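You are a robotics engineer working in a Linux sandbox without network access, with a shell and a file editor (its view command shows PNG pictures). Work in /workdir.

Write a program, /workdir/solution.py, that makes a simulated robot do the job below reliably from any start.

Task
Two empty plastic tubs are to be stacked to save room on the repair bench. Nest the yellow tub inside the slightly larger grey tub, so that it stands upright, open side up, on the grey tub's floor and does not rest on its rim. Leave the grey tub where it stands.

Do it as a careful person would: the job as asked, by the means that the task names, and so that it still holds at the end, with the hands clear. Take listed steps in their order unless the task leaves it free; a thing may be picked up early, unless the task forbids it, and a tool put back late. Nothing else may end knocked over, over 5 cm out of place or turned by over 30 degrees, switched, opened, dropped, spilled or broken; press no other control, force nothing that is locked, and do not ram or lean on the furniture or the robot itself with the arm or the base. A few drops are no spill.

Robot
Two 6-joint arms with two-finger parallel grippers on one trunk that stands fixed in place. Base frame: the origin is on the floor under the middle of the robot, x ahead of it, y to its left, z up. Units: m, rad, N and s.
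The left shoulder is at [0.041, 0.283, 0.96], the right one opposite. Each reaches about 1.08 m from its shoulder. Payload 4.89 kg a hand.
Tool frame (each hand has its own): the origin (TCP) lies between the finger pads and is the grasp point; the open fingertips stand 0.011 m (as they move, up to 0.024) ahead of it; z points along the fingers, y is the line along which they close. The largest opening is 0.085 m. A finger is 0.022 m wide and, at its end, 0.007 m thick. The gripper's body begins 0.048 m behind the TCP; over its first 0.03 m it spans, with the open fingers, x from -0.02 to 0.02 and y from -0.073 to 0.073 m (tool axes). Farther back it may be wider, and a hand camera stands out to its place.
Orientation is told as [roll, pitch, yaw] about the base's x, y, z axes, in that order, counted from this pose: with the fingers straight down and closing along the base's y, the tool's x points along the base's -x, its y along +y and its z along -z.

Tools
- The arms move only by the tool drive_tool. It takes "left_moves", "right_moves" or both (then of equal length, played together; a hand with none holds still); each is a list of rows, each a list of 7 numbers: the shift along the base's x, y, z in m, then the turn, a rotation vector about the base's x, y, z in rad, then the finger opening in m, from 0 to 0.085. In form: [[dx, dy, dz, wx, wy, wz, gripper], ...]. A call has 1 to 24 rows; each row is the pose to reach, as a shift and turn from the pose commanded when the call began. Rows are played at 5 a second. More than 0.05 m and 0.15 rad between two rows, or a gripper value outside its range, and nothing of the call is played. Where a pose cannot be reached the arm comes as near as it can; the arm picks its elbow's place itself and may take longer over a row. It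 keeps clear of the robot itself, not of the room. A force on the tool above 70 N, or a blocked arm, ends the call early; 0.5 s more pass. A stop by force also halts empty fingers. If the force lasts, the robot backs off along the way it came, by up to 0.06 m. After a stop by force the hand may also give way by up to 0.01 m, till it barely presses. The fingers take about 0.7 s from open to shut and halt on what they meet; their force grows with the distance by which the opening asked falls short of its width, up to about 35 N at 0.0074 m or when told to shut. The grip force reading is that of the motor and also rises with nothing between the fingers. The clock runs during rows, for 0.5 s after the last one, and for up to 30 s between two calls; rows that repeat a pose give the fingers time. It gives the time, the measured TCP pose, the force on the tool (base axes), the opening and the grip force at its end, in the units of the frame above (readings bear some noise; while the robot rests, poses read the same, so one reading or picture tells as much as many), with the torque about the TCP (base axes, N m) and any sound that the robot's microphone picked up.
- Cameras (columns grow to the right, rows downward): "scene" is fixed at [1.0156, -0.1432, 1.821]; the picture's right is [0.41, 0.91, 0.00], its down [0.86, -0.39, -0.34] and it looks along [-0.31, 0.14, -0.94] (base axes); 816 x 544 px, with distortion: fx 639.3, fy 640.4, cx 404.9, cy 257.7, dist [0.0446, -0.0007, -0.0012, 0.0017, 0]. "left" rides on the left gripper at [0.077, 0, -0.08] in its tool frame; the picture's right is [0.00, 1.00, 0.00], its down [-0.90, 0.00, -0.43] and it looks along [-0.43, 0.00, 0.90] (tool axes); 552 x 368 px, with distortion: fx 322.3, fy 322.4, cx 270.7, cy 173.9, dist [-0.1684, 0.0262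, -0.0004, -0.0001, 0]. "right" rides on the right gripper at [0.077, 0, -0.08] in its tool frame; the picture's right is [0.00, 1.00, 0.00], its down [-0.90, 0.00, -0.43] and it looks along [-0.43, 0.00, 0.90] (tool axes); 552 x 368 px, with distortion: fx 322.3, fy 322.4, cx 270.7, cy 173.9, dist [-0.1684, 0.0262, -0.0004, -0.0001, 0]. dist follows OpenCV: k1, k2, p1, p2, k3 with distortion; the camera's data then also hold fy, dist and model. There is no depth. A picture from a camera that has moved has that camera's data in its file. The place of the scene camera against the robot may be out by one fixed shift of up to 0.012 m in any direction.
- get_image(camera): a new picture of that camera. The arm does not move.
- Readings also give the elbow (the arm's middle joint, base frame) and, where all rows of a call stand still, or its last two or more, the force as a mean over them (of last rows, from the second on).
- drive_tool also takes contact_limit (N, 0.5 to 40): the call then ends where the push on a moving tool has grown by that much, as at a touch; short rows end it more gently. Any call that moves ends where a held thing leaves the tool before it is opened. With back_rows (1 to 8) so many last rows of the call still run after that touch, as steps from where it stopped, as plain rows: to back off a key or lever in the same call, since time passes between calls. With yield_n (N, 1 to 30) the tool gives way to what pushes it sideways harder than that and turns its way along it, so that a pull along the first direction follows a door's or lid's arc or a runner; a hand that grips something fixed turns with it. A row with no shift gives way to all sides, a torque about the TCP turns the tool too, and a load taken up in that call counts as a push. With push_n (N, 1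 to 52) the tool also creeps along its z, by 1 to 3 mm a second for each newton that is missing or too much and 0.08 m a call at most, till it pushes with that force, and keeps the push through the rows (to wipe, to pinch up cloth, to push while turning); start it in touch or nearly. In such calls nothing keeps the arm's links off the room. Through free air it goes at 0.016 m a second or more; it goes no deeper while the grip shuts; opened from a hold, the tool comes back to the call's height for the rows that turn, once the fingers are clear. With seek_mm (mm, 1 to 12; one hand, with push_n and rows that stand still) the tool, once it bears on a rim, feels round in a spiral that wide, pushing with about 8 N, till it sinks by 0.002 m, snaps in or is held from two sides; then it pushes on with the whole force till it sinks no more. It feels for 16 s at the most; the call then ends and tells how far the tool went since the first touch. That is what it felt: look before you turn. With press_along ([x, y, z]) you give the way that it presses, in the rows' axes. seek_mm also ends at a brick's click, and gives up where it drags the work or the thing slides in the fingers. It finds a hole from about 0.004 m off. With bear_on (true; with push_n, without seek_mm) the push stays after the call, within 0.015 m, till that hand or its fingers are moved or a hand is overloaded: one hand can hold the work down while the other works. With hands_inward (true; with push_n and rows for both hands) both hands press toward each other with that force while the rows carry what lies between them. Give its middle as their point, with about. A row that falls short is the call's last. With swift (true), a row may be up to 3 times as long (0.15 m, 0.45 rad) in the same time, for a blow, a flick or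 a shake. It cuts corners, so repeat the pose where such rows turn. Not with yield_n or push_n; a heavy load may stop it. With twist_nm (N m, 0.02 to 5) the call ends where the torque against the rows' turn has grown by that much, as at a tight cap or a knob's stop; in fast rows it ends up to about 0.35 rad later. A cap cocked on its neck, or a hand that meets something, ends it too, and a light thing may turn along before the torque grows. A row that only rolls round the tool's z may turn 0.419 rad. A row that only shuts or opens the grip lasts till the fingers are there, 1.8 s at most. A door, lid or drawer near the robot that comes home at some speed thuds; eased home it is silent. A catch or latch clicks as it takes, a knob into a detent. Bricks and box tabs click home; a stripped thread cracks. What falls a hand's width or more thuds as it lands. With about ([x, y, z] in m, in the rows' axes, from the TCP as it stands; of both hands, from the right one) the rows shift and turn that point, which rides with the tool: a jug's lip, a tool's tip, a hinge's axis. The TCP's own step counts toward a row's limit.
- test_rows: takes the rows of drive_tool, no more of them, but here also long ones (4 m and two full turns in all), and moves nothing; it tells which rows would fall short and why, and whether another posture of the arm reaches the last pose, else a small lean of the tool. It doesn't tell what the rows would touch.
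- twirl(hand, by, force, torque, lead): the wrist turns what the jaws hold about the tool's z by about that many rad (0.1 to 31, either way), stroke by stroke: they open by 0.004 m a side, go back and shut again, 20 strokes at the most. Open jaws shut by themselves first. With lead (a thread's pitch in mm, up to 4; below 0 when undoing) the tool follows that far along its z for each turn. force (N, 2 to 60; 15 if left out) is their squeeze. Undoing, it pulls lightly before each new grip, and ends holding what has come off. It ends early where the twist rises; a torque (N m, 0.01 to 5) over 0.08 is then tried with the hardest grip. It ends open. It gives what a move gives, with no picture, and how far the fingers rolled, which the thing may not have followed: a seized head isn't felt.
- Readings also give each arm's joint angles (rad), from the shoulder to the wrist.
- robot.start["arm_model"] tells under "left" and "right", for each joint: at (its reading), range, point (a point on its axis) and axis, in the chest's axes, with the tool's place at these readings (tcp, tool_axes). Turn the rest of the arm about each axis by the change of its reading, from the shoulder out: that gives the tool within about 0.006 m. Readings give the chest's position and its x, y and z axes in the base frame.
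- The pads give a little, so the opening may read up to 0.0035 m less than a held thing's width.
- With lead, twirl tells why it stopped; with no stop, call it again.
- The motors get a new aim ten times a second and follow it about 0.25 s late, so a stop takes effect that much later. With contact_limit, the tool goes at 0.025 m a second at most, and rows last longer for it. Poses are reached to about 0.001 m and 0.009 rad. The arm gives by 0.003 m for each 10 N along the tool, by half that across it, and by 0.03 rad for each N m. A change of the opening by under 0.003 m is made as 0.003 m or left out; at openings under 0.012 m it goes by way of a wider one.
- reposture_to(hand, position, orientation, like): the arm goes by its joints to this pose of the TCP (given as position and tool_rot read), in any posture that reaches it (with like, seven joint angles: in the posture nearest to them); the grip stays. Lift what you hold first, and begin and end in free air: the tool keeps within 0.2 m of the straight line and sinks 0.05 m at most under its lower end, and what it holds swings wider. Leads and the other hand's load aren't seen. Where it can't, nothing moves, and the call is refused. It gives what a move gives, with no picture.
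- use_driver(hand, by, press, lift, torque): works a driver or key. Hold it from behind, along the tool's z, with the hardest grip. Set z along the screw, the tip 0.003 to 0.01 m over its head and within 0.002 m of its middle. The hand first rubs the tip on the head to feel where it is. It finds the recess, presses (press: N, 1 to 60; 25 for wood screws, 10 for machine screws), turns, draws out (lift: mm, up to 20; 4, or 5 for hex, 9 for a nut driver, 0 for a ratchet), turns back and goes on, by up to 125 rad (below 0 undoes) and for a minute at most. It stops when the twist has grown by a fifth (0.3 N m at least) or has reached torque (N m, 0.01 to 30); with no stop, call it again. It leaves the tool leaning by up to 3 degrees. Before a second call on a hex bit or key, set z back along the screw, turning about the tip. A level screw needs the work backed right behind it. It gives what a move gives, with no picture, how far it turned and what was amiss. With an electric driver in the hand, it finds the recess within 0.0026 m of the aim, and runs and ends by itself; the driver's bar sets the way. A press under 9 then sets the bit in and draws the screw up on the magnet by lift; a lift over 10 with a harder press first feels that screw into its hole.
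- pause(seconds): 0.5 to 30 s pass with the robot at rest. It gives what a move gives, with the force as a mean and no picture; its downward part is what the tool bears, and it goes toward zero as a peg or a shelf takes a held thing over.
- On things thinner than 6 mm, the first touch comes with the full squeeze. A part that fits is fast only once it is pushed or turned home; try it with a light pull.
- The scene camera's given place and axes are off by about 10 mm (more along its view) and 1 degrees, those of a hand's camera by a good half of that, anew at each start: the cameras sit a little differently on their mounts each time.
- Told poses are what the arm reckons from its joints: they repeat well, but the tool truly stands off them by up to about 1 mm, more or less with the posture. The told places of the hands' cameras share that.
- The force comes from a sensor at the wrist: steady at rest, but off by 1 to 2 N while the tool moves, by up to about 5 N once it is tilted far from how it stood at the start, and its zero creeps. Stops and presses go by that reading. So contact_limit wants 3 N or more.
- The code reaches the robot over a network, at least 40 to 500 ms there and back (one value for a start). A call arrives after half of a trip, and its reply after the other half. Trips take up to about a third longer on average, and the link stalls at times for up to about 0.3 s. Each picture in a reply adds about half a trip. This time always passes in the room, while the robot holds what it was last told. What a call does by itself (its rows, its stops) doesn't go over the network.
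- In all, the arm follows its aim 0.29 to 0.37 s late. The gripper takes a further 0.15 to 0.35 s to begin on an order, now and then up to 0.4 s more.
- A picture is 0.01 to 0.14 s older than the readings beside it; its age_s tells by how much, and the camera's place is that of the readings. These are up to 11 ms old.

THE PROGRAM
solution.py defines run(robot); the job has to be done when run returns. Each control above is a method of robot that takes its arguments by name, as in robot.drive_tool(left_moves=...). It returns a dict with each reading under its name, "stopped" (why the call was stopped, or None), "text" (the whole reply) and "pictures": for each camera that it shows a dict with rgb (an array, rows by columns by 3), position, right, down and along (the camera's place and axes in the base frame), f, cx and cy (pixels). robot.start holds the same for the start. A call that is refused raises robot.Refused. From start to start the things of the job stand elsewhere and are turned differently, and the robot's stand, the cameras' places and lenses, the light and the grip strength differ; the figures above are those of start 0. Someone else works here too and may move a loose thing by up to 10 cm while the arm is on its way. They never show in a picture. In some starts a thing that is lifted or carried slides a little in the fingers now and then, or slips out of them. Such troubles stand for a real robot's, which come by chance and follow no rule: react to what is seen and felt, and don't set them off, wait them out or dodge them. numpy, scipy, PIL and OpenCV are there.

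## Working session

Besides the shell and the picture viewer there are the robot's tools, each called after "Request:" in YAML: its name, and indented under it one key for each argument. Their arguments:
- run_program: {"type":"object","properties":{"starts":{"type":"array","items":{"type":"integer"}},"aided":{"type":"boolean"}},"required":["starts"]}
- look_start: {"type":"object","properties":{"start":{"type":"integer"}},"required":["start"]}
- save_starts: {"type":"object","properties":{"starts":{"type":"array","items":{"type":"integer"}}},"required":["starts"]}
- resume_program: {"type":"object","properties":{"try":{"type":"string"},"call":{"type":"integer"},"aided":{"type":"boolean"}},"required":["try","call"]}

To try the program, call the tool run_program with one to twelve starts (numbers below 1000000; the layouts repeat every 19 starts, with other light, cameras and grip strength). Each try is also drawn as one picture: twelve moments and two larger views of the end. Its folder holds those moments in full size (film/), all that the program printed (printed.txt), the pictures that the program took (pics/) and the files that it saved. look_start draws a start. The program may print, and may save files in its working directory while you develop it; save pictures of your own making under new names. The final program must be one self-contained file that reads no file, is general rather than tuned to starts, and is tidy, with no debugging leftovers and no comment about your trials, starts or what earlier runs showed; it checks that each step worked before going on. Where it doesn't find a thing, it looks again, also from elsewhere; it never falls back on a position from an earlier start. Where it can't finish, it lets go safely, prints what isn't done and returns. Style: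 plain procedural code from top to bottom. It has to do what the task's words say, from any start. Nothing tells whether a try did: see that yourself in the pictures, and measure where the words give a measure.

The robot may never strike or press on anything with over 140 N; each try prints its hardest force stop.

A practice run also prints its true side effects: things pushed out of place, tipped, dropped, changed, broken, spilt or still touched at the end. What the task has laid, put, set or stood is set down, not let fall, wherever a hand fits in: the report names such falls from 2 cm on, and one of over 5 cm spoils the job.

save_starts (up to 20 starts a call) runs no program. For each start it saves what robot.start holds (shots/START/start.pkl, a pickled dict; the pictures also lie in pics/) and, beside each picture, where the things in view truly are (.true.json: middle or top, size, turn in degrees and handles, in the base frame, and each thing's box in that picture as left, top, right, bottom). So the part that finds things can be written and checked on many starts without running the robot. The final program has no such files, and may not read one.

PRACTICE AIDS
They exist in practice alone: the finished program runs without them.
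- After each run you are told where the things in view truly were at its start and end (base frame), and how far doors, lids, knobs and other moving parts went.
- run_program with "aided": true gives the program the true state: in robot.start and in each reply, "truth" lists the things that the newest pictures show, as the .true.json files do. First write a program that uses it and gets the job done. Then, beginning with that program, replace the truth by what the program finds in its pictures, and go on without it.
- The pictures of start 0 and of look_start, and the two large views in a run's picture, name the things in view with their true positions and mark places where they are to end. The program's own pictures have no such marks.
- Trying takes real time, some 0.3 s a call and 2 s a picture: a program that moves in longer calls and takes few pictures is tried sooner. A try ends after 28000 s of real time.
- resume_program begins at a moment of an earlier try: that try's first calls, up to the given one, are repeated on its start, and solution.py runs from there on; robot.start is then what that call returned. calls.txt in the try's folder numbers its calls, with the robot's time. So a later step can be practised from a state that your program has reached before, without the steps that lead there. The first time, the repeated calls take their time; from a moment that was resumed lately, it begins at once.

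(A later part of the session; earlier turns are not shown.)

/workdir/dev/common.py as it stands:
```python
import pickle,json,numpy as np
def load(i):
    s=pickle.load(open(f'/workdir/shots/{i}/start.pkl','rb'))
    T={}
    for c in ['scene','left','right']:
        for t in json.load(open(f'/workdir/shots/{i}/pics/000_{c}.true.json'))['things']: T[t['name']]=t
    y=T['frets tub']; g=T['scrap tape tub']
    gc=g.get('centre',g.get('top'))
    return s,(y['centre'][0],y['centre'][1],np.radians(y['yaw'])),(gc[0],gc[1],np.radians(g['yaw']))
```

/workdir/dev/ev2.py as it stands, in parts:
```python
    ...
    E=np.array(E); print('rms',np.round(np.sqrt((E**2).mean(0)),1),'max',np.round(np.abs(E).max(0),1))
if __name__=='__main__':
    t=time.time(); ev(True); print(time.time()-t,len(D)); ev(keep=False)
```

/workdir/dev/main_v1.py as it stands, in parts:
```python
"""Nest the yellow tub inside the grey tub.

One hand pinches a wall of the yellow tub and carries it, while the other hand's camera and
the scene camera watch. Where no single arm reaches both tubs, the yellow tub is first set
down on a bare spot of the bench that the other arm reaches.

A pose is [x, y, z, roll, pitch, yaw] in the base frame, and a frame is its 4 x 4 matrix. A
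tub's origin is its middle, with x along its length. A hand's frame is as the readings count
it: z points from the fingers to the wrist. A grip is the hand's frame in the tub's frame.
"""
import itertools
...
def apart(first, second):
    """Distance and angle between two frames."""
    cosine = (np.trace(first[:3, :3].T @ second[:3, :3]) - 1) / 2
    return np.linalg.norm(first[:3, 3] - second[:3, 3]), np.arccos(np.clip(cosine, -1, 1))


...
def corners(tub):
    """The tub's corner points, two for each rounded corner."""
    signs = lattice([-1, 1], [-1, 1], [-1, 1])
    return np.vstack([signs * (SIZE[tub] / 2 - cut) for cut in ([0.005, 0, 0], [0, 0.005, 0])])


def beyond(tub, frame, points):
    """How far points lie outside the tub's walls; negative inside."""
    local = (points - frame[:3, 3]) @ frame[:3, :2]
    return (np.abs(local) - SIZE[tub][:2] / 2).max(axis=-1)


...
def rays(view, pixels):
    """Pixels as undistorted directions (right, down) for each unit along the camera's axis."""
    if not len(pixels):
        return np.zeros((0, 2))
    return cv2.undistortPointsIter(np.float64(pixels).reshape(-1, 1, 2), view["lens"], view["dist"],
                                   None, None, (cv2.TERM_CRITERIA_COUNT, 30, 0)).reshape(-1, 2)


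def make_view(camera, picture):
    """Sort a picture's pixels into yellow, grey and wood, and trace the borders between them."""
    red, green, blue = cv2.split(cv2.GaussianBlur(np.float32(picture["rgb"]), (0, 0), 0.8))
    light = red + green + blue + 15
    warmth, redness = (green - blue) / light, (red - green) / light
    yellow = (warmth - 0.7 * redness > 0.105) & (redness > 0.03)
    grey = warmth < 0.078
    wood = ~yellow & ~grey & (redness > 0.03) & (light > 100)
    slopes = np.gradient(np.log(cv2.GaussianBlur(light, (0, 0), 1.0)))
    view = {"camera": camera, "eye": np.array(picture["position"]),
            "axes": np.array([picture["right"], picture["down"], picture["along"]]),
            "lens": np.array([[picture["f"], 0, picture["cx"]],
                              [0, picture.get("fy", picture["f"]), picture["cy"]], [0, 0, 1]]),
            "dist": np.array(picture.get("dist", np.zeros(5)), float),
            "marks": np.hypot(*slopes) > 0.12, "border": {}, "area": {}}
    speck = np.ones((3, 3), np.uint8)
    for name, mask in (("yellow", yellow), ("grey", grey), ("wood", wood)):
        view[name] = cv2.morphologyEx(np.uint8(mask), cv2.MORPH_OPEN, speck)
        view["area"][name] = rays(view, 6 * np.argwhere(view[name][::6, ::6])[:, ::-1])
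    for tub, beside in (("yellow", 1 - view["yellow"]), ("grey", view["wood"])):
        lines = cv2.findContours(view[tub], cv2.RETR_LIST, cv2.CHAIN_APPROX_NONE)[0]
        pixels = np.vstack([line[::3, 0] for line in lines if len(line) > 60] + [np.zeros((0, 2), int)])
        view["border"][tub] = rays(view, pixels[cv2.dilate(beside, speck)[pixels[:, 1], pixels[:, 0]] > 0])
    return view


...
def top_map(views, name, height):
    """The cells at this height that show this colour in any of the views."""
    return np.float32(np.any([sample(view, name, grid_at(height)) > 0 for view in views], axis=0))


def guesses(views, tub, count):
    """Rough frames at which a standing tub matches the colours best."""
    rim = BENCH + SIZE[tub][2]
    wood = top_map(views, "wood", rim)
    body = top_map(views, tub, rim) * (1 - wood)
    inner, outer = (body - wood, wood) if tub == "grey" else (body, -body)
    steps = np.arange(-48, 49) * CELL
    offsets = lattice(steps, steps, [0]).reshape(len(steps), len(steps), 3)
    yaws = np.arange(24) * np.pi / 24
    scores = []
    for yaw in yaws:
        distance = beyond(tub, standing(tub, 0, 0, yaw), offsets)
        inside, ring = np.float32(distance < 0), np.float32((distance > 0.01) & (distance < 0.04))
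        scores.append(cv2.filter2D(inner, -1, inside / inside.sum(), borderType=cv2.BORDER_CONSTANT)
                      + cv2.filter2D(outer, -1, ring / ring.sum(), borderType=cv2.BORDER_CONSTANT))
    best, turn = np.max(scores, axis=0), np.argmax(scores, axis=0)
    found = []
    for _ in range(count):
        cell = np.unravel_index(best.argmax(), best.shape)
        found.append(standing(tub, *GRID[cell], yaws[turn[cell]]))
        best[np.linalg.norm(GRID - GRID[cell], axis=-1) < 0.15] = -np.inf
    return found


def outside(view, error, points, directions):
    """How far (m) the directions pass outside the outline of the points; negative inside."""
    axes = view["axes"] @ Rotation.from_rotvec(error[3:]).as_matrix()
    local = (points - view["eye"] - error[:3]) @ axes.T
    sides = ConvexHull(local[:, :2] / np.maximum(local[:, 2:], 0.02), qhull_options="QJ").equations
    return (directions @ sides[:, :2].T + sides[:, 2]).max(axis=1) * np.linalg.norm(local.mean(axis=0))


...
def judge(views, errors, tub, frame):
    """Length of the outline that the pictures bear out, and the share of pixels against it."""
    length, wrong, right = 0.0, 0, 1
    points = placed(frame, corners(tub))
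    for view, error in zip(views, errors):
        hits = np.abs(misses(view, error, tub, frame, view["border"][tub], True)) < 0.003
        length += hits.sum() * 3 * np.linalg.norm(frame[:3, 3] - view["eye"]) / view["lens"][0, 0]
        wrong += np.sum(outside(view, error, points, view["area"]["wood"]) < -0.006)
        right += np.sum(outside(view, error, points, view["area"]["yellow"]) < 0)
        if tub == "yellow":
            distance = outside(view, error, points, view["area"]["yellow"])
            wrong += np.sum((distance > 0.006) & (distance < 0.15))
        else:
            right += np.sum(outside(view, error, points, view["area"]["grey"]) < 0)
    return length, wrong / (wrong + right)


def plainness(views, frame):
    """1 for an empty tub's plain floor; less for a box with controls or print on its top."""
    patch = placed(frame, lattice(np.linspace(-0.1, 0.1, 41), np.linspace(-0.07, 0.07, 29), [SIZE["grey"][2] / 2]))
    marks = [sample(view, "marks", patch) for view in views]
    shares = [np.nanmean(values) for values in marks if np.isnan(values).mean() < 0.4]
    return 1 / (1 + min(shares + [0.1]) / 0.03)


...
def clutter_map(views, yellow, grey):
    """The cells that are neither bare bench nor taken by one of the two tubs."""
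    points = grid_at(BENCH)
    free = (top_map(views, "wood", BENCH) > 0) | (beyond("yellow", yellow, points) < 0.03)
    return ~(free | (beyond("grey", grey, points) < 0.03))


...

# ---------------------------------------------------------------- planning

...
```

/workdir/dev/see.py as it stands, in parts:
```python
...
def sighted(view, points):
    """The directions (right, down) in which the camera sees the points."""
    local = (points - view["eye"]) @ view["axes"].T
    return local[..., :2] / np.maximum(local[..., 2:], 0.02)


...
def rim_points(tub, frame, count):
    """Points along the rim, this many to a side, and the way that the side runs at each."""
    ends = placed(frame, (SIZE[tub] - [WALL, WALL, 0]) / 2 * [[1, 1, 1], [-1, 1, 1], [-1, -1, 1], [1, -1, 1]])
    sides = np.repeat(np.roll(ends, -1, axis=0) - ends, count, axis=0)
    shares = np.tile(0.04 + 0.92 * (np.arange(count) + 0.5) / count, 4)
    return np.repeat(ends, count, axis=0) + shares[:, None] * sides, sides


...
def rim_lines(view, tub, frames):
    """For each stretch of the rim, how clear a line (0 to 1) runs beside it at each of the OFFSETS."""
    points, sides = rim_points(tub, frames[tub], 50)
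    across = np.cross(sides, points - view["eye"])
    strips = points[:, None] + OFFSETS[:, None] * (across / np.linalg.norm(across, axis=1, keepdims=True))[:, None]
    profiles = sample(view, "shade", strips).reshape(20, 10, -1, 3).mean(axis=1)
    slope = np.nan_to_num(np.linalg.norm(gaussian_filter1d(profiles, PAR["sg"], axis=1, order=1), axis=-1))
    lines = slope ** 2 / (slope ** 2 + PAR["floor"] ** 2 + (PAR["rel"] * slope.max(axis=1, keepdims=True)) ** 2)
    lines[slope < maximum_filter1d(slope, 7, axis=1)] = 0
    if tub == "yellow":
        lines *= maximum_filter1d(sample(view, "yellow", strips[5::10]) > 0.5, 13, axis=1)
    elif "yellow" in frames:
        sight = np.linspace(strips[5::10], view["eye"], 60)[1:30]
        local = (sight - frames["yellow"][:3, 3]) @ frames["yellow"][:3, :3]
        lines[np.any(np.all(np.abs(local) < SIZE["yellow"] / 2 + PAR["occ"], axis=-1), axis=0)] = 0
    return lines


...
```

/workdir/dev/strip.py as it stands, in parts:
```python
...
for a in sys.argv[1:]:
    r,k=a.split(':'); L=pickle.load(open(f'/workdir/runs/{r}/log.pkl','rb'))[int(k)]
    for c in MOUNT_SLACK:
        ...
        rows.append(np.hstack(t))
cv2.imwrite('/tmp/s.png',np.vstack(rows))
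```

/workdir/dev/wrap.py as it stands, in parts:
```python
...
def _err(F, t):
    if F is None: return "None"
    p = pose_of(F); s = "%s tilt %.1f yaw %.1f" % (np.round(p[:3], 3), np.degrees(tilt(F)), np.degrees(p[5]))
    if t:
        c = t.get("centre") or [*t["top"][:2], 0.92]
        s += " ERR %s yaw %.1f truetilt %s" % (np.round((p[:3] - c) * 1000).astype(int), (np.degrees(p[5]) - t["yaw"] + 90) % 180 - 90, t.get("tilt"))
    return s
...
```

```bash
cd /workdir/dev; python - <<'EOF'
from common import *
s,_,_=load(0)
for h in ('left','right'):
    m=s['arm_model'][h]
    print(h, [j['range'] for j in m['joints']] if 'joints' in m else m)
EOF
cat > main.py <<'EOF'
"""Nest the yellow tub inside the grey tub.

One hand pinches a wall of the yellow tub and carries it, while the other hand's camera and
the scene camera watch. Where no single arm reaches both tubs, the yellow tub is first set
down on a bare spot of the bench that the other arm reaches.

A pose is [x, y, z, roll, pitch, yaw] in the base frame, and a frame is its 4 x 4 matrix. A
tub's origin is its middle, with x along its length. A hand's frame is as the readings count
it: z points from the fingers to the wrist. A grip is the hand's frame in the tub's frame.
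"""
import itertools

import cv2
import numpy as np
from scipy.linalg import block_diag
from scipy.ndimage import gaussian_filter1d, maximum_filter1d
from scipy.optimize import least_squares
from scipy.spatial import ConvexHull
from scipy.spatial.transform import Rotation

# The bench and the tubs (m).
BENCH = 0.88
SIZE = {"yellow": np.array([0.22, 0.18, 0.09]), "grey": np.array([0.30, 0.22, 0.08])}
WALL = 0.003
CARRY_FOOT = BENCH + SIZE["grey"][2] + 0.025

# The arms: foot of the left one, link lengths (m) and the wrist's range (rad).
SIDE = {"left": 1, "right": -1}
ARM_FOOT = np.array([0.06, 0.42, 0.96])
ARM_LENGTH, ARM_OFFSET, WRIST_LINK, HAND_LENGTH = 0.817, 0.134, 0.1, 0.242
WRIST_TURN = 3.0
CAMERA_LEAN = 0.445

# The grip on a wall (m).
GRIP_DEPTH = 0.013
WIDE, AJAR, SHUT = 0.085, 0.028, 0.0
HOVER = 0.06

# How far the cameras and the tubs may be from their assumed poses (m and rad).
CAMERAS = ("scene", "left", "right")
MOUNT_SLACK = np.repeat([0.008, 0.012, 0.004, 0.007, 0.004, 0.007], 3)
STANDING = np.array([0.1, 0.1, 0.002, 0.001, 0.001, 1])
HELD = np.array([0.01, 0.01, 0.01, 0.1, 0.1, 0.05])
LOOSE = np.array([0.1, 0.1, 0.1, 0.5, 0.5, 1])

# Where to search across a rim, and the cells of the maps of the bench (m).
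OFFSETS = np.linspace(-0.025, 0.025, 101)
CELL = 0.005
GRID = np.stack(np.meshgrid(np.arange(0.4, 1.3, CELL), np.arange(-0.8, 0.9, CELL), indexing="ij"), -1)


# ---------------------------------------------------------------- geometry

def matrix(pose):
    frame = np.eye(4)
    frame[:3, :3] = Rotation.from_euler("xyz", pose[3:]).as_matrix()
    frame[:3, 3] = pose[:3]
    return frame


def pose_of(frame):
    return np.r_[frame[:3, 3], Rotation.from_matrix(frame[:3, :3]).as_euler("xyz")]


def placed(frame, points):
    return points @ frame[:3, :3].T + frame[:3, 3]


def shifted(frame, shift):
    frame = frame.copy()
    frame[:3, 3] += shift
    return frame


def turned(frame, yaw):
    return frame @ matrix([0, 0, 0, 0, 0, yaw])


def apart(first, second):
    """Distance and angle between two frames."""
    cosine = (np.trace(first[:3, :3].T @ second[:3, :3]) - 1) / 2
    return np.linalg.norm(first[:3, 3] - second[:3, 3]), np.arccos(np.clip(cosine, -1, 1))


def lattice(*axes):
    return np.array(list(itertools.product(*axes)), float)


def standing(tub, x, y, yaw):
    return matrix([x, y, BENCH + SIZE[tub][2] / 2, 0, 0, yaw])


def stood(tub, frame):
    """The frame set level on the bench."""
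    return standing(tub, *frame[:2, 3], pose_of(frame)[5])


def corners(tub):
    """The tub's corner points, two for each rounded corner."""
    signs = lattice([-1, 1], [-1, 1], [-1, 1])
    return np.vstack([signs * (SIZE[tub] / 2 - cut) for cut in ([0.005, 0, 0], [0, 0.005, 0])])


def rim(tub, frame, count):
    """Points along the rim, this many to a side, and the way that the side runs at each."""
    ends = placed(frame, (SIZE[tub] - [WALL, WALL, 0]) / 2 * [[1, 1, 1], [-1, 1, 1], [-1, -1, 1], [1, -1, 1]])
    sides = np.repeat(np.roll(ends, -1, axis=0) - ends, count, axis=0)
    shares = np.tile(0.04 + 0.92 * (np.arange(count) + 0.5) / count, 4)
    return np.repeat(ends, count, axis=0) + shares[:, None] * sides, sides


def beyond(tub, frame, points):
    """How far points lie outside the tub's walls; negative inside."""
    local = (points - frame[:3, 3]) @ frame[:3, :2]
    return (np.abs(local) - SIZE[tub][:2] / 2).max(axis=-1)


def is_nested(yellow, grey):
    distance, angle = apart(yellow, stood("yellow", yellow))
    return distance < 0.015 and angle < 0.08 and beyond("grey", grey, placed(yellow, corners("yellow"))).max() < 0.006


# ---------------------------------------------------------------- pictures

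def rays(view, pixels):
    """Pixels as undistorted directions (right, down) for each unit along the camera's axis."""
    if not len(pixels):
        return np.zeros((0, 2))
    return cv2.undistortPointsIter(np.float64(pixels).reshape(-1, 1, 2), view["lens"], view["dist"],
                                   None, None, (cv2.TERM_CRITERIA_COUNT, 30, 0)).reshape(-1, 2)


def make_view(picture):
    """Sort a picture's pixels into yellow, grey and wood, and trace the borders between them."""
    rgb = np.float32(picture["rgb"])
    red, green, blue = cv2.split(cv2.GaussianBlur(rgb, (0, 0), 0.8))
    light = red + green + blue + 15
    warmth, redness = (green - blue) / light, (red - green) / light
    yellow = (warmth - 0.7 * redness > 0.105) & (redness > 0.03)
    grey = warmth < 0.078
    wood = ~yellow & ~grey & (redness > 0.03) & (light > 100)
    slopes = np.gradient(np.log(cv2.GaussianBlur(light, (0, 0), 1.0)))
    view = {"eye": np.array(picture["position"]),
            "axes": np.array([picture["right"], picture["down"], picture["along"]]),
            "lens": np.array([[picture["f"], 0, picture["cx"]],
                              [0, picture.get("fy", picture["f"]), picture["cy"]], [0, 0, 1]]),
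            "dist": np.array(picture.get("dist", np.zeros(5)), float),
            "shade": np.log(rgb + 25), "marks": np.hypot(*slopes) > 0.12, "border": {}, "area": {}}
    speck = np.ones((3, 3), np.uint8)
    for name, mask in (("yellow", yellow), ("grey", grey), ("wood", wood)):
        view[name] = cv2.morphologyEx(np.uint8(mask), cv2.MORPH_OPEN, speck)
        view["area"][name] = rays(view, 6 * np.argwhere(view[name][::6, ::6])[:, ::-1])
    for tub, beside in (("yellow", 1 - view["yellow"]), ("grey", view["wood"])):
        lines = cv2.findContours(view[tub], cv2.RETR_LIST, cv2.CHAIN_APPROX_NONE)[0]
        pixels = np.vstack([line[::3, 0] for line in lines if len(line) > 60] + [np.zeros((0, 2), int)])
        view["border"][tub] = rays(view, pixels[cv2.dilate(beside, speck)[pixels[:, 1], pixels[:, 0]] > 0])
    return view


def look(robot):
    return [make_view(robot.get_image(camera=camera)["pictures"][camera]) for camera in CAMERAS]


def remounted(views, errors):
    """The views with each camera shifted and turned by its mounting error, told in its own axes."""
    return [{**view, "eye": view["eye"] + error[:3] @ view["axes"],
             "axes": Rotation.from_rotvec(-error[3:]).as_matrix() @ view["axes"]}
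            for view, error in zip(views, errors.reshape(-1, 6))]


def sighted(view, points):
    """The directions (right, down) in which the camera sees the points."""
    local = (points - view["eye"]) @ view["axes"].T
    return local[..., :2] / np.maximum(local[..., 2:], 0.02)


def sample(view, name, points):
    """An image's values where a table of points shows in it; NaN for those out of view."""
    x, y = np.moveaxis(np.clip(sighted(view, points), -2, 2), -1, 0)
    k1, k2, p1, p2, k3 = view["dist"]
    r2 = x * x + y * y
    bend = 1 + r2 * (k1 + r2 * (k2 + r2 * k3)) + 2 * (p1 * y + p2 * x)
    pixels = np.dstack([x * bend + p2 * r2, y * bend + p1 * r2, np.ones_like(x)]) @ view["lens"][:2].T
    return cv2.remap(np.float32(view[name]), np.float32(pixels), None, cv2.INTER_LINEAR, borderValue=(np.nan,) * 3)


def outside(view, points, directions):
    """How far (m) the directions pass outside the outline of the points; negative inside."""
    sides = ConvexHull(sighted(view, points), qhull_options="QJ").equations
    return (directions @ sides[:, :2].T + sides[:, 2]).max(axis=1) * np.linalg.norm(points.mean(axis=0) - view["eye"])


def grid_at(height):
    return np.dstack([GRID, np.full(GRID.shape[:2], height)])


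def top_map(views, name, height):
    """The cells at this height that show this colour in any of the views."""
    return np.float32(np.any([sample(view, name, grid_at(height)) > 0.5 for view in views], axis=0))


def clutter_map(views, yellow, grey):
    """The cells that are neither bare bench nor taken by one of the two tubs."""
    points = grid_at(BENCH)
    free = (top_map(views, "wood", BENCH) > 0) | (beyond("yellow", yellow, points) < 0.03)
    return ~(free | (beyond("grey", grey, points) < 0.03))


# ---------------------------------------------------------------- finding the tubs

def guesses(views, tub, count):
    """Rough frames at which a standing tub matches the colours best."""
    height = BENCH + SIZE[tub][2]
    wood = top_map(views, "wood", height)
    body = top_map(views, tub, height) * (1 - wood)
    inner, outer = (body - wood, wood) if tub == "grey" else (body, -body)
    steps = np.arange(-48, 49) * CELL
    offsets = lattice(steps, steps, [0]).reshape(len(steps), len(steps), 3)
    yaws = np.arange(24) * np.pi / 24
    scores = []
    for yaw in yaws:
        distance = beyond(tub, standing(tub, 0, 0, yaw), offsets)
        inside, ring = np.float32(distance < 0), np.float32((distance > 0.01) & (distance < 0.04))
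        scores.append(cv2.filter2D(inner, -1, inside / inside.sum(), borderType=cv2.BORDER_CONSTANT)
                      + cv2.filter2D(outer, -1, ring / ring.sum(), borderType=cv2.BORDER_CONSTANT))
    best, turn = np.max(scores, axis=0), np.argmax(scores, axis=0)
    found = []
    for _ in range(count):
        cell = np.unravel_index(best.argmax(), best.shape)
        found.append(standing(tub, *GRID[cell], yaws[turn[cell]]))
        best[np.linalg.norm(GRID - GRID[cell], axis=-1) < 0.15] = -np.inf
    return found


def fit_outline(views, tub, frame, slack):
    """A rough frame moved, within its slack, till the tub's outline lies on its colour borders."""
    def residuals(steps, width):
        points = placed(frame @ matrix(steps * slack), corners(tub))
        miss = np.concatenate([outside(view, points, view["border"][tub]) for view in views]) / width
        return np.r_[0.7 * miss / np.hypot(1, miss), steps]

    steps = np.zeros(6)
    for width in (0.02, 0.007):
        steps = least_squares(residuals, steps, args=(width,), max_nfev=15, ftol=1e-3).x
    return frame @ matrix(steps * slack)


def rim_lines(view, tub, frames):
    """For each stretch of the rim, how clear a line (0 to 1) runs beside it at each of the OFFSETS."""
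    points, sides = rim(tub, frames[tub], 50)
    across = np.cross(sides, points - view["eye"])
    across /= np.linalg.norm(across, axis=1, keepdims=True)
    strips = (points[:, None] + OFFSETS[:, None] * across[:, None])
    profiles = sample(view, "shade", strips).reshape(20, 10, -1, 3).mean(axis=1)
    slope = np.nan_to_num(np.linalg.norm(gaussian_filter1d(profiles, 1.5, axis=1, order=1), axis=-1))
    lines = slope ** 2 / (slope ** 2 + 0.008 ** 2 + (0.3 * slope.max(axis=1, keepdims=True)) ** 2)
    lines[slope < maximum_filter1d(slope, 7, axis=1)] = 0
    if tub == "yellow":
        lines *= maximum_filter1d(sample(view, "yellow", strips[5::10]) > 0.5, 13, axis=1)
    elif "yellow" in frames:
        sight = placed(np.linalg.inv(frames["yellow"]), np.linspace(strips[5::10], view["eye"], 60)[1:30])
        hidden = np.all(np.abs(sight) < SIZE["yellow"] / 2 + 0.004, axis=-1).any(axis=0)
        lines[hidden] = 0
    return lines


def rim_shifts(views, frames, new_views, new_frames):
    """How far across itself each stretch of each rim seems to shift as cameras and tubs change."""
    shifts = []
    for tub, (view, new_view) in itertools.product(frames, zip(views, new_views)):
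        middles, sides = rim(tub, frames[tub], 5)
        across = np.cross(sides, middles - view["eye"])
        seeming = (rim(tub, new_frames[tub], 5)[0] - new_view["eye"]) @ new_view["axes"].T @ view["axes"] + view["eye"]
        shifts.append(np.sum((seeming - middles) * across, axis=1) / np.linalg.norm(across, axis=1))
    return np.concatenate(shifts)


def settle(lines, effect, expected, trust, change, width):
    """Draw the stretches onto the lines near them, against the trust in the expected change.
    Gives the score, the change, the trust in it, and which stretches lie on a line."""
    stretch, place = np.nonzero(lines > 0.2)
    effect = effect[stretch]
    for width in np.geomspace(width, 0.0015, 10):
        miss = OFFSETS[place] - effect @ change
        pull = lines[stretch, place] * np.exp(-0.5 * (miss / width) ** 2)
        total = np.bincount(stretch, pull, len(lines)) + 0.1
        weighted = effect.T * 0.3 * pull / total[stretch] / width ** 2
        new_trust = trust + weighted @ effect
        change = change + np.linalg.solve(new_trust, weighted @ miss - trust @ (change - expected))
    score = np.log(np.minimum(total, 1)).sum() - (change - expected) @ trust @ (change - expected)
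    return score, change, new_trust, total > 0.4


def fit_rims(views, rough, mounts):
    """Fit the rims of the tubs, each given as a rough frame and its slack, to the lines in the
    pictures. What is known of the cameras' mounting errors is improved along with them."""
    count = 6 * len(rough)
    expected = np.r_[np.zeros(count), mounts["errors"]]
    trust = block_diag(*[np.diag(slack ** -2) for _, slack in rough.values()], np.linalg.inv(mounts["doubt"]))
    scatter = np.random.default_rng(0).normal(size=(12, len(expected))) * np.minimum(np.diag(trust) ** -0.5, 0.006)

    def unpack(values):
        frames = {tub: rough[tub][0] @ matrix(pose) for tub, pose in zip(rough, values.reshape(-1, 6))}
        return remounted(views, values[count:]), frames

    values = expected
    for width, starts in ((0.006, scatter * np.linspace(0, 1.5, 12)[:, None]), (0.003, [np.zeros(len(values))])):
        seen, frames = unpack(values)
        lines = np.vstack([rim_lines(view, tub, frames) for tub in frames for view in seen])
        effect = np.array([rim_shifts(seen, frames, *unpack(values + 1e-4 * unit)) / 1e-4 for unit in np.eye(len(values))]).T
        results = [settle(lines, effect, expected - values, trust, start, width) for start in starts]
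        _, change, new_trust, on_line = max(results, key=lambda result: result[0])
        values = values + change
    seen, frames = unpack(values)
    doubt = np.linalg.inv(new_trust)[count:, count:] + np.diag((0.15 * MOUNT_SLACK) ** 2)
    return {"views": seen, "frames": frames, "mounts": {"errors": values[count:], "doubt": doubt},
            "support": dict(zip(frames, on_line.reshape(len(frames), -1).sum(axis=1)))}


def against(views, tub, frame):
    """The share of the pixels in and around the tub whose colour speaks against this frame."""
    wrong, right = 0, 1
    whole = placed(frame, corners(tub))
    mouth = whole[corners(tub)[:, 2] > 0]
    for view in views:
        wrong += np.sum(outside(view, mouth, view["area"]["wood"]) < -0.004)
        distance = outside(view, whole, view["area"]["yellow"])
        right += np.sum(distance < 0)
        if tub == "yellow":
            wrong += np.sum((distance > 0.004) & (distance < 0.15))
        else:
            right += np.sum(outside(view, whole, view["area"]["grey"]) < 0)
    return wrong / (wrong + right)


def plainness(views, frame):
    """1 for an empty tub's plain floor; less for a box with controls or print on its top."""
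    patch = placed(frame, lattice(np.linspace(-0.1, 0.1, 41), np.linspace(-0.07, 0.07, 29), [SIZE["grey"][2] / 2]))
    marks = [sample(view, "marks", patch[None]) for view in views]
    shares = [np.nanmean(values) for values in marks if np.isnan(values).mean() < 0.4]
    return 1 / (1 + min(shares + [0.1]) / 0.03)


def best_fit(views, mounts, tub, candidates, beside, plain=False):
    """Fit each candidate, along with the tubs beside it; give the fit best borne out, or None."""
    best, best_score = None, 0
    for frame, slack in candidates:
        fit = fit_rims(views, {**beside, tub: (frame, slack)}, mounts)
        fit["slack"], fit["against"] = slack, against(fit["views"], tub, fit["frames"][tub])
        score = fit["support"][tub] * (1 - 5 * fit["against"])
        if plain:
            score *= plainness(fit["views"], fit["frames"][tub])
        if fit["support"][tub] >= 14 and fit["against"] < 0.08 and score > best_score:
            best, best_score = fit, score
    return best


def find_yellow(views, mounts, last, held):
    """Fit the yellow tub as it is held, or else as standing; failing that, at any lean."""
    seen = remounted(views, mounts["errors"])
    guess = guesses(seen, "yellow", 1)[0]
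    if held:
        candidates = [(last, HELD), (fit_outline(seen, "yellow", last, LOOSE), HELD)]
    else:
        frames = [guess, turned(guess, np.pi / 2)] + ([] if last is None else [stood("yellow", last)])
        candidates = [(fit_outline(seen, "yellow", frame, STANDING), STANDING) for frame in frames]
    fit = best_fit(views, mounts, "yellow", candidates, {})
    if fit is None or fit["against"] > 0.025:
        for (roll, pitch), yaw in itertools.product(((0, 0), (0.4, 0), (-0.4, 0), (0, 0.4), (0, -0.4)), np.arange(4) * np.pi / 4):
            candidates.append((fit_outline(seen, "yellow", guess @ matrix([0, 0, 0.05, roll, pitch, yaw]), LOOSE), LOOSE))
        fit = best_fit(views, mounts, "yellow", candidates, {})
    return fit


def find_grey(views, mounts, last, beside):
    """Fit the grey tub: near where it last stood, if that is known."""
    seen = remounted(views, mounts["errors"])
    frames = [frame for frame in guesses(seen, "grey", 3) if last is None or apart(frame, last)[0] < 0.2]
    if last is None:
        frames += [fit_outline(seen, "grey", frame, STANDING) for frame in frames]
    else:
        frames = [last] + [fit_outline(seen, "grey", frame, STANDING) for frame in [last] + frames]
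    candidates = [(stood("grey", frame), STANDING) for frame in frames]
    return best_fit(views, mounts, "grey", candidates, beside, plain=last is None)


def locate(views, state, held=False):
    """Bring the tubs' frames in the state up to date. True if both tubs are found."""
    last = state["yellow"]
    yellow = find_yellow(views, state["mounts"], last, held)
    beside = {"yellow": (yellow["frames"]["yellow"], yellow["slack"])} if yellow else {}
    both = find_grey(views, state["mounts"], state["grey"], beside)
    if yellow or both:
        state.update((both or yellow)["frames"])
    if last is not None and state["yellow"][:3, 0] @ last[:3, 0] < 0:
        state["yellow"] = turned(state["yellow"], np.pi)
    if yellow and both:
        state["mounts"] = both["mounts"]
    return bool(yellow and both)


EOF
python - <<'EOF'
s=open('/workdir/dev/main_v1.py').read()
open('/workdir/dev/main.py','a').write(s[s.index('# ---------------------------------------------------------------- planning'):])
EOF
cat > ev3.py <<'EOF'
import pickle,glob,sys,time
import main
from main import *
def truthF(t):
    c=t.get('centre') or [*t['top'][:2],0.92]
    return matrix([*c,0,0,np.radians(t['yaw'])])
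def tilt(F): return np.degrees(np.arccos(min(F[2,2],1)))
def fresh(): return {"yellow":None,"grey":None,"mounts":{"errors":np.zeros(18),"doubt":np.diag(MOUNT_SLACK**2)}}
J=[]
_a=main.against; _f=main.fit_rims; last={}
def fr(*a):
    o=_f(*a); last['f']=o; return o
def ag(v,t,F):
    o=_a(v,t,F); J.append('%s%d/%.3f'%(t[0],last['f']['support'][t],o)); return o
main.against=ag; main.fit_rims=fr
def report(n,st,ok,T,t0,held):
    s='%s %s %s'%(n,'H' if held else ' ',ok)
    for tub,nm in (('yellow','frets tub'),('grey','scrap tape tub')):
        if st[tub] is None or nm not in T: s+=' None'; continue
        F=truthF(T[nm]); s+=' %s yaw %.1f'%(np.round((st[tub]-F)[:3,3]*1000).astype(int),(np.degrees(pose_of(st[tub])[5])-T[nm]['yaw']+90)%180-90)
        if tub=='yellow': s+=' tilt %.1f/%s'%(tilt(st[tub]),T[nm].get('tilt'))
    print(s,'%.1fs'%(time.time()-t0),' '.join(J[:12])); J.clear()
if __name__=='__main__':
  for pat in sys.argv[1:]:
    for f in sorted(glob.glob('/workdir/runs/%s/log.pkl'%pat)):
        st=fresh()
        for k,L in enumerate(pickle.load(open(f,'rb'))[:14]):
            t0=time.time(); V=[make_view(L['pics'][c]) for c in CAMERAS]
            if L['y'] is not None: st['yellow']=L['y']
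            ok=locate(V,st,L['held']); report(f.split('/')[-2]+':%d'%k,st,ok,L['T'],t0,L['held'])
EOF
OMP_NUM_THREADS=1 python ev3.py '004_start[025]' '004_start1[18]'
```

```text
left {'at': [0.13806, -0.0267, 0.0, 1.74568, 1.7195, 1.57394, 0.13718], 'range': [[-2.96706, 2.96706], [-1.65806, 1.95477], [0.0, 0.0], [0.03491, 2.86234], [-1.15192, 4.76475], [-2.96706, 2.96706], [-3.05433, 3.05433]], 'point': [[0.06, 0.42, 0.0], [0.041, 0.2833, 0.0], [0.041, 0.2833, 0.0], [0.0478, 0.4146, 0.4248], [0.4318, 0.3613, 0.3669], [0.4144, 0.2355, 0.3669], [0.5135, 0.222, 0.267]], 'axis': [[0.0, 0.0, -1.0], [0.1376, 0.9905, 0.0], [0.0, 0.0, 0.0], [0.1376, 0.9905, 0.0], [-0.1376, -0.9905, 0.0], [0.9905, -0.1376, 0.0004], [-0.0009, -0.0031, 1.0]], 'slides': [False, False, False, False, False, False, False], 'tcp': [0.5136, 0.2225, 0.1249], 'tool_axes': [[-1.0, 0.0009, -0.0009], [0.0009, 1.0, 0.0031], [0.0009, 0.0031, -1.0]]}
right {'at': [0.06039, -0.10437, 0.0, 1.57743, 1.47236, 1.57149, 0.06004], 'range': [[-2.96706, 2.96706], [-1.65806, 1.95477], [0.0, 0.0], [0.03491, 2.86234], [-1.15192, 4.76475], [-2.96706, 2.96706], [-3.05433, 3.05433]], 'point': [[0.06, -0.42, 0.0], [0.0517, -0.2823, 0.0], [0.0517, -0.2823, 0.0], [0.0154, -0.4157, 0.4227], [0.4048, -0.3921, 0.461], [0.3971, -0.2654, 0.461], [0.4969, -0.2594, 0.3609]], 'axis': [[0.0, 0.0, 1.0], [-0.0604, 0.9982, 0.0], [0.0, 0.0, 0.0], [-0.0604, 0.9982, 0.0], [0.0604, -0.9982, 0.0], [-0.9982, -0.0604, 0.0005], [-0.0005, -0.0007, -1.0]], 'slides': [False, False, False, False, False, False, False], 'tcp': [0.4968, -0.2595, 0.2189], 'tool_axes': [[-1.0, -0.0004, 0.0005], [-0.0004, 1.0, -0.0007], [-0.0005, -0.0007, -1.0]]}
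004_start0:0   True [-1 -2 -4] yaw -0.7 tilt 0.0/0 [-5 -4  0] yaw -1.1 2.5s y26/0.027 y5/0.229 y26/0.027 y5/0.229 y25/0.068 y16/0.071 y11/0.206 y25/0.058 y7/0.202 y10/0.204 y17/0.213 y25/0.061
004_start0:1   True [ 0 -2 -3] yaw 0.3 tilt 0.0/0 [-1 -3 -1] yaw -0.2 0.9s y58/0.003 y17/0.170 y58/0.003 g55/0.016 g55/0.016 g55/0.016
004_start0:2   True [ 2  4 -4] yaw -0.2 tilt 0.6/0 [ 0  0 -1] yaw -0.4 2.4s y48/0.030 y30/0.179 y48/0.030 y48/0.030 y30/0.179 y48/0.030 y47/0.031 y48/0.032 y21/0.116 y28/0.204 y48/0.031 y28/0.073
004_start0:3 H True [ 1  0 -1] yaw -0.1 tilt 0.8/1 [ 0 -1  0] yaw -0.2 2.3s y38/0.025 y38/0.026 y38/0.025 y38/0.026 y36/0.027 y22/0.162 y22/0.184 y15/0.212 y22/0.093 y20/0.141 y19/0.088 y18/0.115
004_start0:4 H True [-1  1  0] yaw -0.4 tilt 0.7/1 [0 0 0] yaw -0.1 0.7s y37/0.025 y35/0.025 g27/0.000 g27/0.000 g27/0.000
004_start0:5   True [ 1  2 -2] yaw 0.1 tilt 0.0/0 [0 0 0] yaw -0.1 0.8s y53/0.005 y14/0.165 y53/0.005 g53/0.004 g53/0.004 g53/0.004
004_start0:6   True [ 2  0 -2] yaw 0.2 tilt 0.0/0 [ 2 -1  0] yaw 0.1 2.4s y46/0.029 y28/0.117 y46/0.029 y46/0.029 y28/0.117 y46/0.029 y43/0.034 y42/0.034 y25/0.213 y17/0.162 y44/0.035 y20/0.202
004_start0:7   True [ 1  2 -2] yaw 0.4 tilt 0.0/0 [ 2 -1  0] yaw -0.0 0.8s y53/0.005 y14/0.159 y53/0.005 g53/0.005 g53/0.005 g53/0.005
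004_start0:8   True [ 2  0 -1] yaw 0.3 tilt 0.0/0 [ 2 -1  0] yaw 0.1 2.5s y47/0.028 y26/0.117 y47/0.028 y47/0.028 y26/0.117 y47/0.028 y43/0.031 y17/0.131 y24/0.146 y32/0.084 y42/0.031 y18/0.221
004_start0:9 H True [0 1 0] yaw 0.9 tilt 4.5/2 [2 1 0] yaw 0.3 0.7s y35/0.016 y35/0.016 g25/0.004 g25/0.004 g24/0.004
004_start0:10 H True [1 3 0] yaw 0.2 tilt 2.8/3 [1 2 0] yaw 0.1 0.6s y39/0.009 y38/0.006 g24/0.006 g24/0.006
004_start0:11 H True [1 4 1] yaw -0.1 tilt 2.6/3 [1 1 0] yaw 0.3 0.6s y38/0.008 y37/0.007 g24/0.007 g24/0.007
004_start0:12   True [ 2  2 -1] yaw -0.3 tilt 1.1/0 [1 1 0] yaw -0.0 2.1s y60/0.032 y25/0.222 y60/0.032 y60/0.032 y25/0.222 y60/0.032 y60/0.032 y34/0.074 y28/0.223 y34/0.076 y34/0.077 y34/0.078
004_start2:0   True [11  5 -5] yaw 0.8 tilt 0.0/0 [13  5  0] yaw 0.3 2.4s y31/0.033 y21/0.165 y31/0.033 y21/0.165 y24/0.057 y29/0.079 y15/0.201 y25/0.061 y27/0.039 y23/0.433 y19/0.248 y26/0.051
004_start2:1   True [ 9 -3  1] yaw 0.5 tilt 0.0/0 [10 -1  1] yaw -0.1 0.8s y49/0.008 y26/0.168 y49/0.008 g55/0.011 g55/0.011 g54/0.011
004_start2:2   True [ 9  1 -1] yaw 0.1 tilt 0.0/0 [9 1 0] yaw -0.2 0.8s y51/0.005 y19/0.139 y51/0.005 g17/0.000 g17/0.000 g16/0.000 g9/0.021
004_start2:3 H True [7 2 4] yaw 0.0 tilt 0.9/1 [11 -1  0] yaw -0.0 0.7s y41/0.007 y41/0.007 g16/0.000 g16/0.000 g17/0.000 g10/0.021
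004_start2:4 H True [6 0 4] yaw -0.1 tilt 1.4/1 [10  1  0] yaw -0.4 0.8s y41/0.006 y40/0.006 g18/0.000 g18/0.000 g19/0.000 g13/0.074
004_start2:5 H True [7 1 3] yaw 0.1 tilt 2.3/3 [9 1 0] yaw -0.4 0.8s y42/0.004 y42/0.004 g18/0.000 g19/0.000 g19/0.000 g13/0.071
004_start2:6   True [ 8 -3  1] yaw -0.1 tilt 0.0/0 [ 7 -2  1] yaw -0.4 0.8s y51/0.000 y26/0.231 y51/0.000 g59/0.000 g59/0.000 g59/0.000
004_start2:7   True [ 4 -1  1] yaw 0.3 tilt 0.0/0 [ 3 -2  0] yaw -0.2 2.3s y47/0.035 y23/0.233 y47/0.035 y47/0.035 y23/0.233 y47/0.035 y35/0.066 y29/0.075 y22/0.200 y30/0.081 y29/0.077 y24/0.126
004_start2:8 H True [ 4 -1  0] yaw -0.2 tilt 3.6/3 [ 4 -3  0] yaw -0.7 2.2s y39/0.035 y37/0.036 y39/0.035 y37/0.036 y26/0.160 y20/0.208 y37/0.101 y22/0.165 y27/0.149 y25/0.187 y33/0.102 y21/0.127
004_start2:9 H True [ 1 -3  2] yaw 0.1 tilt 4.4/4 [ 2 -4  1] yaw -0.6 0.7s y30/0.008 y31/0.006 g30/0.014 g30/0.014 g30/0.014
004_start2:10 H True [ 1 -3  0] yaw -0.9 tilt 1.4/1 [ 2 -4  0] yaw -0.4 0.6s y32/0.006 y32/0.006 g28/0.013 g28/0.013
004_start2:11   True [ 3 -3  0] yaw -0.7 tilt 0.0/0 [ 3 -3  1] yaw -0.3 0.7s y59/0.005 y35/0.165 y59/0.005 g53/0.003 g53/0.003 g53/0.003
004_start5:0   True [-2 -2 -3] yaw -0.1 tilt 0.0/0 [ 1 -3  0] yaw 0.1 0.9s y32/0.006 y17/0.183 g27/0.000 g16/0.000 g23/0.002 g25/0.000 g15/0.003 g16/0.020
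004_start5:1   True [ 2 -2 -1] yaw -0.0 tilt 0.0/0 [ 2 -4  0] yaw 0.2 0.7s y59/0.000 y18/0.168 y59/0.000 g52/0.013 g54/0.013 g54/0.013
004_start5:2   True [ 2  0 -3] yaw 0.1 tilt 2.2/0 [ 2 -3  0] yaw -0.4 2.1s y42/0.031 y29/0.115 y42/0.031 y42/0.031 y29/0.115 y42/0.031 y44/0.032 y44/0.032 y23/0.101 y31/0.074 y31/0.052 y26/0.222
004_start5:3 H True [ 1 -1 -2] yaw 0.2 tilt 1.0/1 [ 2 -3  0] yaw 0.0 2.0s y37/0.041 y35/0.036 y37/0.041 y35/0.036 y35/0.036 y19/0.198 y17/0.123 y17/0.190 y35/0.036 y20/0.124 y20/0.092 y25/0.119
004_start5:4 H True [-1 -1  0] yaw -0.4 tilt 2.3/3 [ 1 -3  0] yaw -0.1 0.6s y33/0.011 y34/0.015 g24/0.023 g25/0.023
004_start5:5   True [ 2 -3 -1] yaw -0.4 tilt 0.0/0 [ 2 -3  0] yaw -0.0 0.6s y58/0.025 y28/0.203 y57/0.026 g50/0.009 g50/0.009
004_start11:0   True [ 1 -1  1] yaw 0.2 tilt 0.0/0 [2 2 0] yaw -0.1 0.9s y32/0.009 y12/0.182 g32/0.000 g12/0.000 g20/0.000 g32/0.000 g8/0.001 g18/0.002
004_start11:1   True [-1  3  0] yaw -0.1 tilt 0.0/0 [1 2 1] yaw 0.2 0.7s y47/0.004 y27/0.215 y47/0.004 g60/0.000 g60/0.000 g60/0.000
004_start11:2   True [ 3  0 -3] yaw -0.2 tilt 0.0/0 [3 0 0] yaw 0.0 0.6s y42/0.012 y27/0.073 y42/0.012 g30/0.000 g31/0.000 g30/0.000
004_start11:3   True [1 1 0] yaw 0.2 tilt 0.0/0 [2 0 1] yaw 0.0 0.7s y47/0.003 y25/0.224 y47/0.003 g60/0.000 g60/0.000 g60/0.000
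004_start11:4   True [ 3 -1 -1] yaw 0.3 tilt 0.0/0 [ 2 -2  1] yaw 0.2 0.8s y41/0.008 y27/0.071 y41/0.008 g31/0.000 g31/0.000 g31/0.000 g13/0.067
004_start11:5 H True [ 3 -1  1] yaw -0.7 tilt 0.3/1 [ 3 -3  0] yaw 0.2 0.7s y34/0.008 y33/0.007 g31/0.000 g31/0.000 g31/0.000
004_start11:6 H True [ 2 -2  0] yaw 0.6 tilt 1.0/1 [ 3 -1  0] yaw 0.2 0.7s y38/0.004 y37/0.002 g30/0.004 g30/0.004
004_start11:7   True [ 3  0 -1] yaw 0.5 tilt 0.0/0 [2 0 0] yaw 0.2 0.7s y60/0.006 y25/0.171 y60/0.006 g55/0.005 g55/0.005 g55/0.005
004_start11:8   True [2 1 1] yaw 0.5 tilt 0.0/0 [ 2 -1  1] yaw 0.2 2.1s y38/0.052 y22/0.105 y38/0.050 y38/0.052 y22/0.105 y38/0.050 y18/0.056 y18/0.123 y18/0.139 y11/0.182 y17/0.054 y16/0.101
004_start11:9   True [ 3  0 -1] yaw 0.6 tilt 0.0/0 [2 0 0] yaw 0.1 0.7s y60/0.005 y27/0.160 y60/0.005 g55/0.006 g55/0.006 g55/0.006
004_start11:10   True [ 3 -1 -1] yaw 0.1 tilt 0.0/0 [ 2 -2  0] yaw -0.0 2.0s y38/0.061 y20/0.128 y36/0.062 y38/0.061 y20/0.128 y36/0.062 y26/0.146 y25/0.095 y20/0.215 y19/0.114 y28/0.109 y28/0.103
004_start11:11   True [ 2  0 -1] yaw 0.5 tilt 0.0/0 [1 0 0] yaw 0.3 0.7s y60/0.005 y33/0.160 y60/0.005 g55/0.002 g55/0.002 g55/0.002
004_start18:0   True [ 0 -1  1] yaw 0.6 tilt 0.0/0 [ 2 -2  1] yaw 0.3 0.9s y32/0.008 y19/0.194 g35/0.000 g22/0.005 g9/0.014 g34/0.000 g33/0.005 g8/0.041
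004_start18:1   True [-1  0 -1] yaw 0.7 tilt 0.0/0 [ 0 -2  1] yaw 0.1 0.8s y58/0.002 y22/0.173 y58/0.002 g53/0.000 g53/0.000 g53/0.000 g53/0.000
004_start18:2   True [ 0 -2  0] yaw 0.8 tilt 0.0/0 [ 2 -3  0] yaw 0.7 2.2s y46/0.035 y24/0.147 y46/0.037 y46/0.035 y24/0.147 y46/0.037 y45/0.037 y16/0.109 y16/0.121 y45/0.037 y44/0.038 y15/0.155
004_start18:3 H True [-2 -3  1] yaw -0.1 tilt 1.8/1 [-2 -4  0] yaw 0.1 0.7s y33/0.021 y30/0.031 g18/0.001 g18/0.001 g18/0.001 g18/0.001
004_start18:4 H True [-2 -1  3] yaw 0.6 tilt 2.6/3 [-1 -2  1] yaw 0.4 0.5s y38/0.008 y38/0.008 g24/0.019 g24/0.019
004_start18:5 H True [-1 -1  1] yaw 0.0 tilt 2.3/3 [-1 -1  0] yaw 0.3 0.6s y36/0.005 y37/0.004 g23/0.020 g24/0.020
004_start18:6 H True [ 0 -1  0] yaw 0.2 tilt 3.3/4 [-1 -2  0] yaw 0.2 0.6s y35/0.004 y25/0.007 g24/0.021 g24/0.021
004_start18:7   True [-1 -1  0] yaw -0.4 tilt 0.0/0 [-1 -1  0] yaw 0.2 0.6s y60/0.025 y31/0.191 y60/0.024 g49/0.013 g49/0.013
004_start18:8   True [ 1  2 -1] yaw -0.3 tilt 0.0/0 [1 3 0] yaw 0.3 0.6s y46/0.021 y25/0.114 y46/0.021 g39/0.016 g39/0.016
004_start18:9 H True [2 1 0] yaw 0.3 tilt 1.5/2 [1 1 0] yaw 0.0 0.5s y37/0.008 y31/0.011 g25/0.022 g25/0.022
004_start18:10 H True [2 2 0] yaw -0.4 tilt 0.3/1 [1 2 0] yaw -0.1 0.6s y37/0.007 y32/0.009 g25/0.023 g25/0.023
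004_start18:11 H True [1 3 0] yaw -0.1 tilt 2.4/3 [1 2 0] yaw 0.0 0.5s y36/0.009 y31/0.011 g24/0.023 g24/0.023
004_start18:12   True [ 2  2 -1] yaw 0.5 tilt 0.0/0 [1 3 0] yaw 0.1 0.6s y60/0.023 y36/0.199 y60/0.023 g52/0.011 g52/0.011
004_start18:13   True [ 1  2 -1] yaw 0.5 tilt 0.0/0 [ 1  3 -1] yaw 0.1 0.6s y44/0.024 y25/0.115 y44/0.025 g41/0.013 g41/0.013
```

```bash
cd /workdir/dev; cat > show.py <<'EOF'
import sys,pickle
from ev3 import *
def px(v,s): return cv2.projectPoints(np.c_[s,np.ones(len(s))],np.zeros(3),np.zeros(3),v['lens'],v['dist'])[0].reshape(-1,2) if len(s) else []
def draw(v,rgb,st):
    im=rgb[...,::-1].copy()
    for tub,col in (("yellow",(255,0,0)),("grey",(0,255,0))):
        F=st[tub]
        if F is None: continue
        for p in px(v,sighted(v,rim(tub,F,40)[0])):
            if 0<=p[0]<im.shape[1]-1 and 0<=p[1]<im.shape[0]-1: cv2.circle(im,(int(p[0]+.5),int(p[1]+.5)),1,col,-1)
    if st['yellow'] is not None:
        whole=placed(st['yellow'],corners('yellow')); mouth=whole[corners('yellow')[:,2]>0]
        A=v['area']['wood']
        for p in px(v,A[outside(v,mouth,A)<-0.004]): cv2.circle(im,(int(p[0]+.5),int(p[1]+.5)),2,(0,0,255),-1)
        A=v['area']['yellow']; d=outside(v,whole,A)
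        for p in px(v,A[(d>0.004)&(d<0.15)]): cv2.circle(im,(int(p[0]+.5),int(p[1]+.5)),2,(255,0,255),-1)
    return im
if __name__=='__main__':
    rows=[]
    for a in sys.argv[1:]:
        r,k=a.split(':'); LL=pickle.load(open(f'/workdir/runs/{r}/log.pkl','rb')); L=LL[int(k)]
        st=fresh(); st['yellow']=L['y']; st['grey']=L['g']
        if 'mounts' in L: st['mounts']=L['mounts']
        V=[make_view(L['pics'][c]) for c in CAMERAS]; t0=time.time()
        ok=locate(V,st,L['held']); report(a,st,ok,L['T'],t0,L['held'])
        d=[draw(v,L['pics'][c]['rgb'],st) for c,v in zip(CAMERAS,remounted(V,st['mounts']['errors']))]
        rows.append(np.hstack([cv2.resize(x,(552,368),interpolation=cv2.INTER_AREA) for x in d]))
    cv2.imwrite('/tmp/s.png',np.vstack(rows))
EOF
python show.py 004_start11:10 004_start0:12 004_start5:3 004_start0:0
```

```text
004_start11:10   True [ 3 -5 -4] yaw 0.3 tilt 0.0/0 [ 1 -5 -2] yaw 0.2 2.0s y38/0.063 y24/0.110 y34/0.064 y38/0.063 y24/0.110 y34/0.064 y26/0.181 y19/0.170 y24/0.182 y26/0.178 y25/0.230 y20/0.149
004_start0:12   True [-1  4  1] yaw 0.0 tilt 0.0/0 [-1  1  1] yaw -0.0 1.9s y60/0.032 y35/0.220 y60/0.032 y60/0.032 y35/0.220 y60/0.032 y43/0.110 y42/0.110 y26/0.202 y33/0.180 y43/0.094 y40/0.115
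004_start5:3 H True [-1  0 -3] yaw 0.1 tilt 1.5/1 [ 0 -3 -1] yaw -0.0 2.0s y35/0.038 y34/0.049 y35/0.038 y34/0.049 y34/0.056 y21/0.224 y19/0.281 y17/0.082 y35/0.045 y24/0.110 y24/0.115 y27/0.222
004_start0:0   True [-1 -2 -4] yaw -0.7 tilt 0.0/0 [-5 -4  0] yaw -1.1 2.2s y26/0.027 y5/0.229 y26/0.027 y5/0.229 y25/0.068 y16/0.071 y11/0.206 y25/0.058 y7/0.202 y10/0.204 y17/0.213 y25/0.061
```

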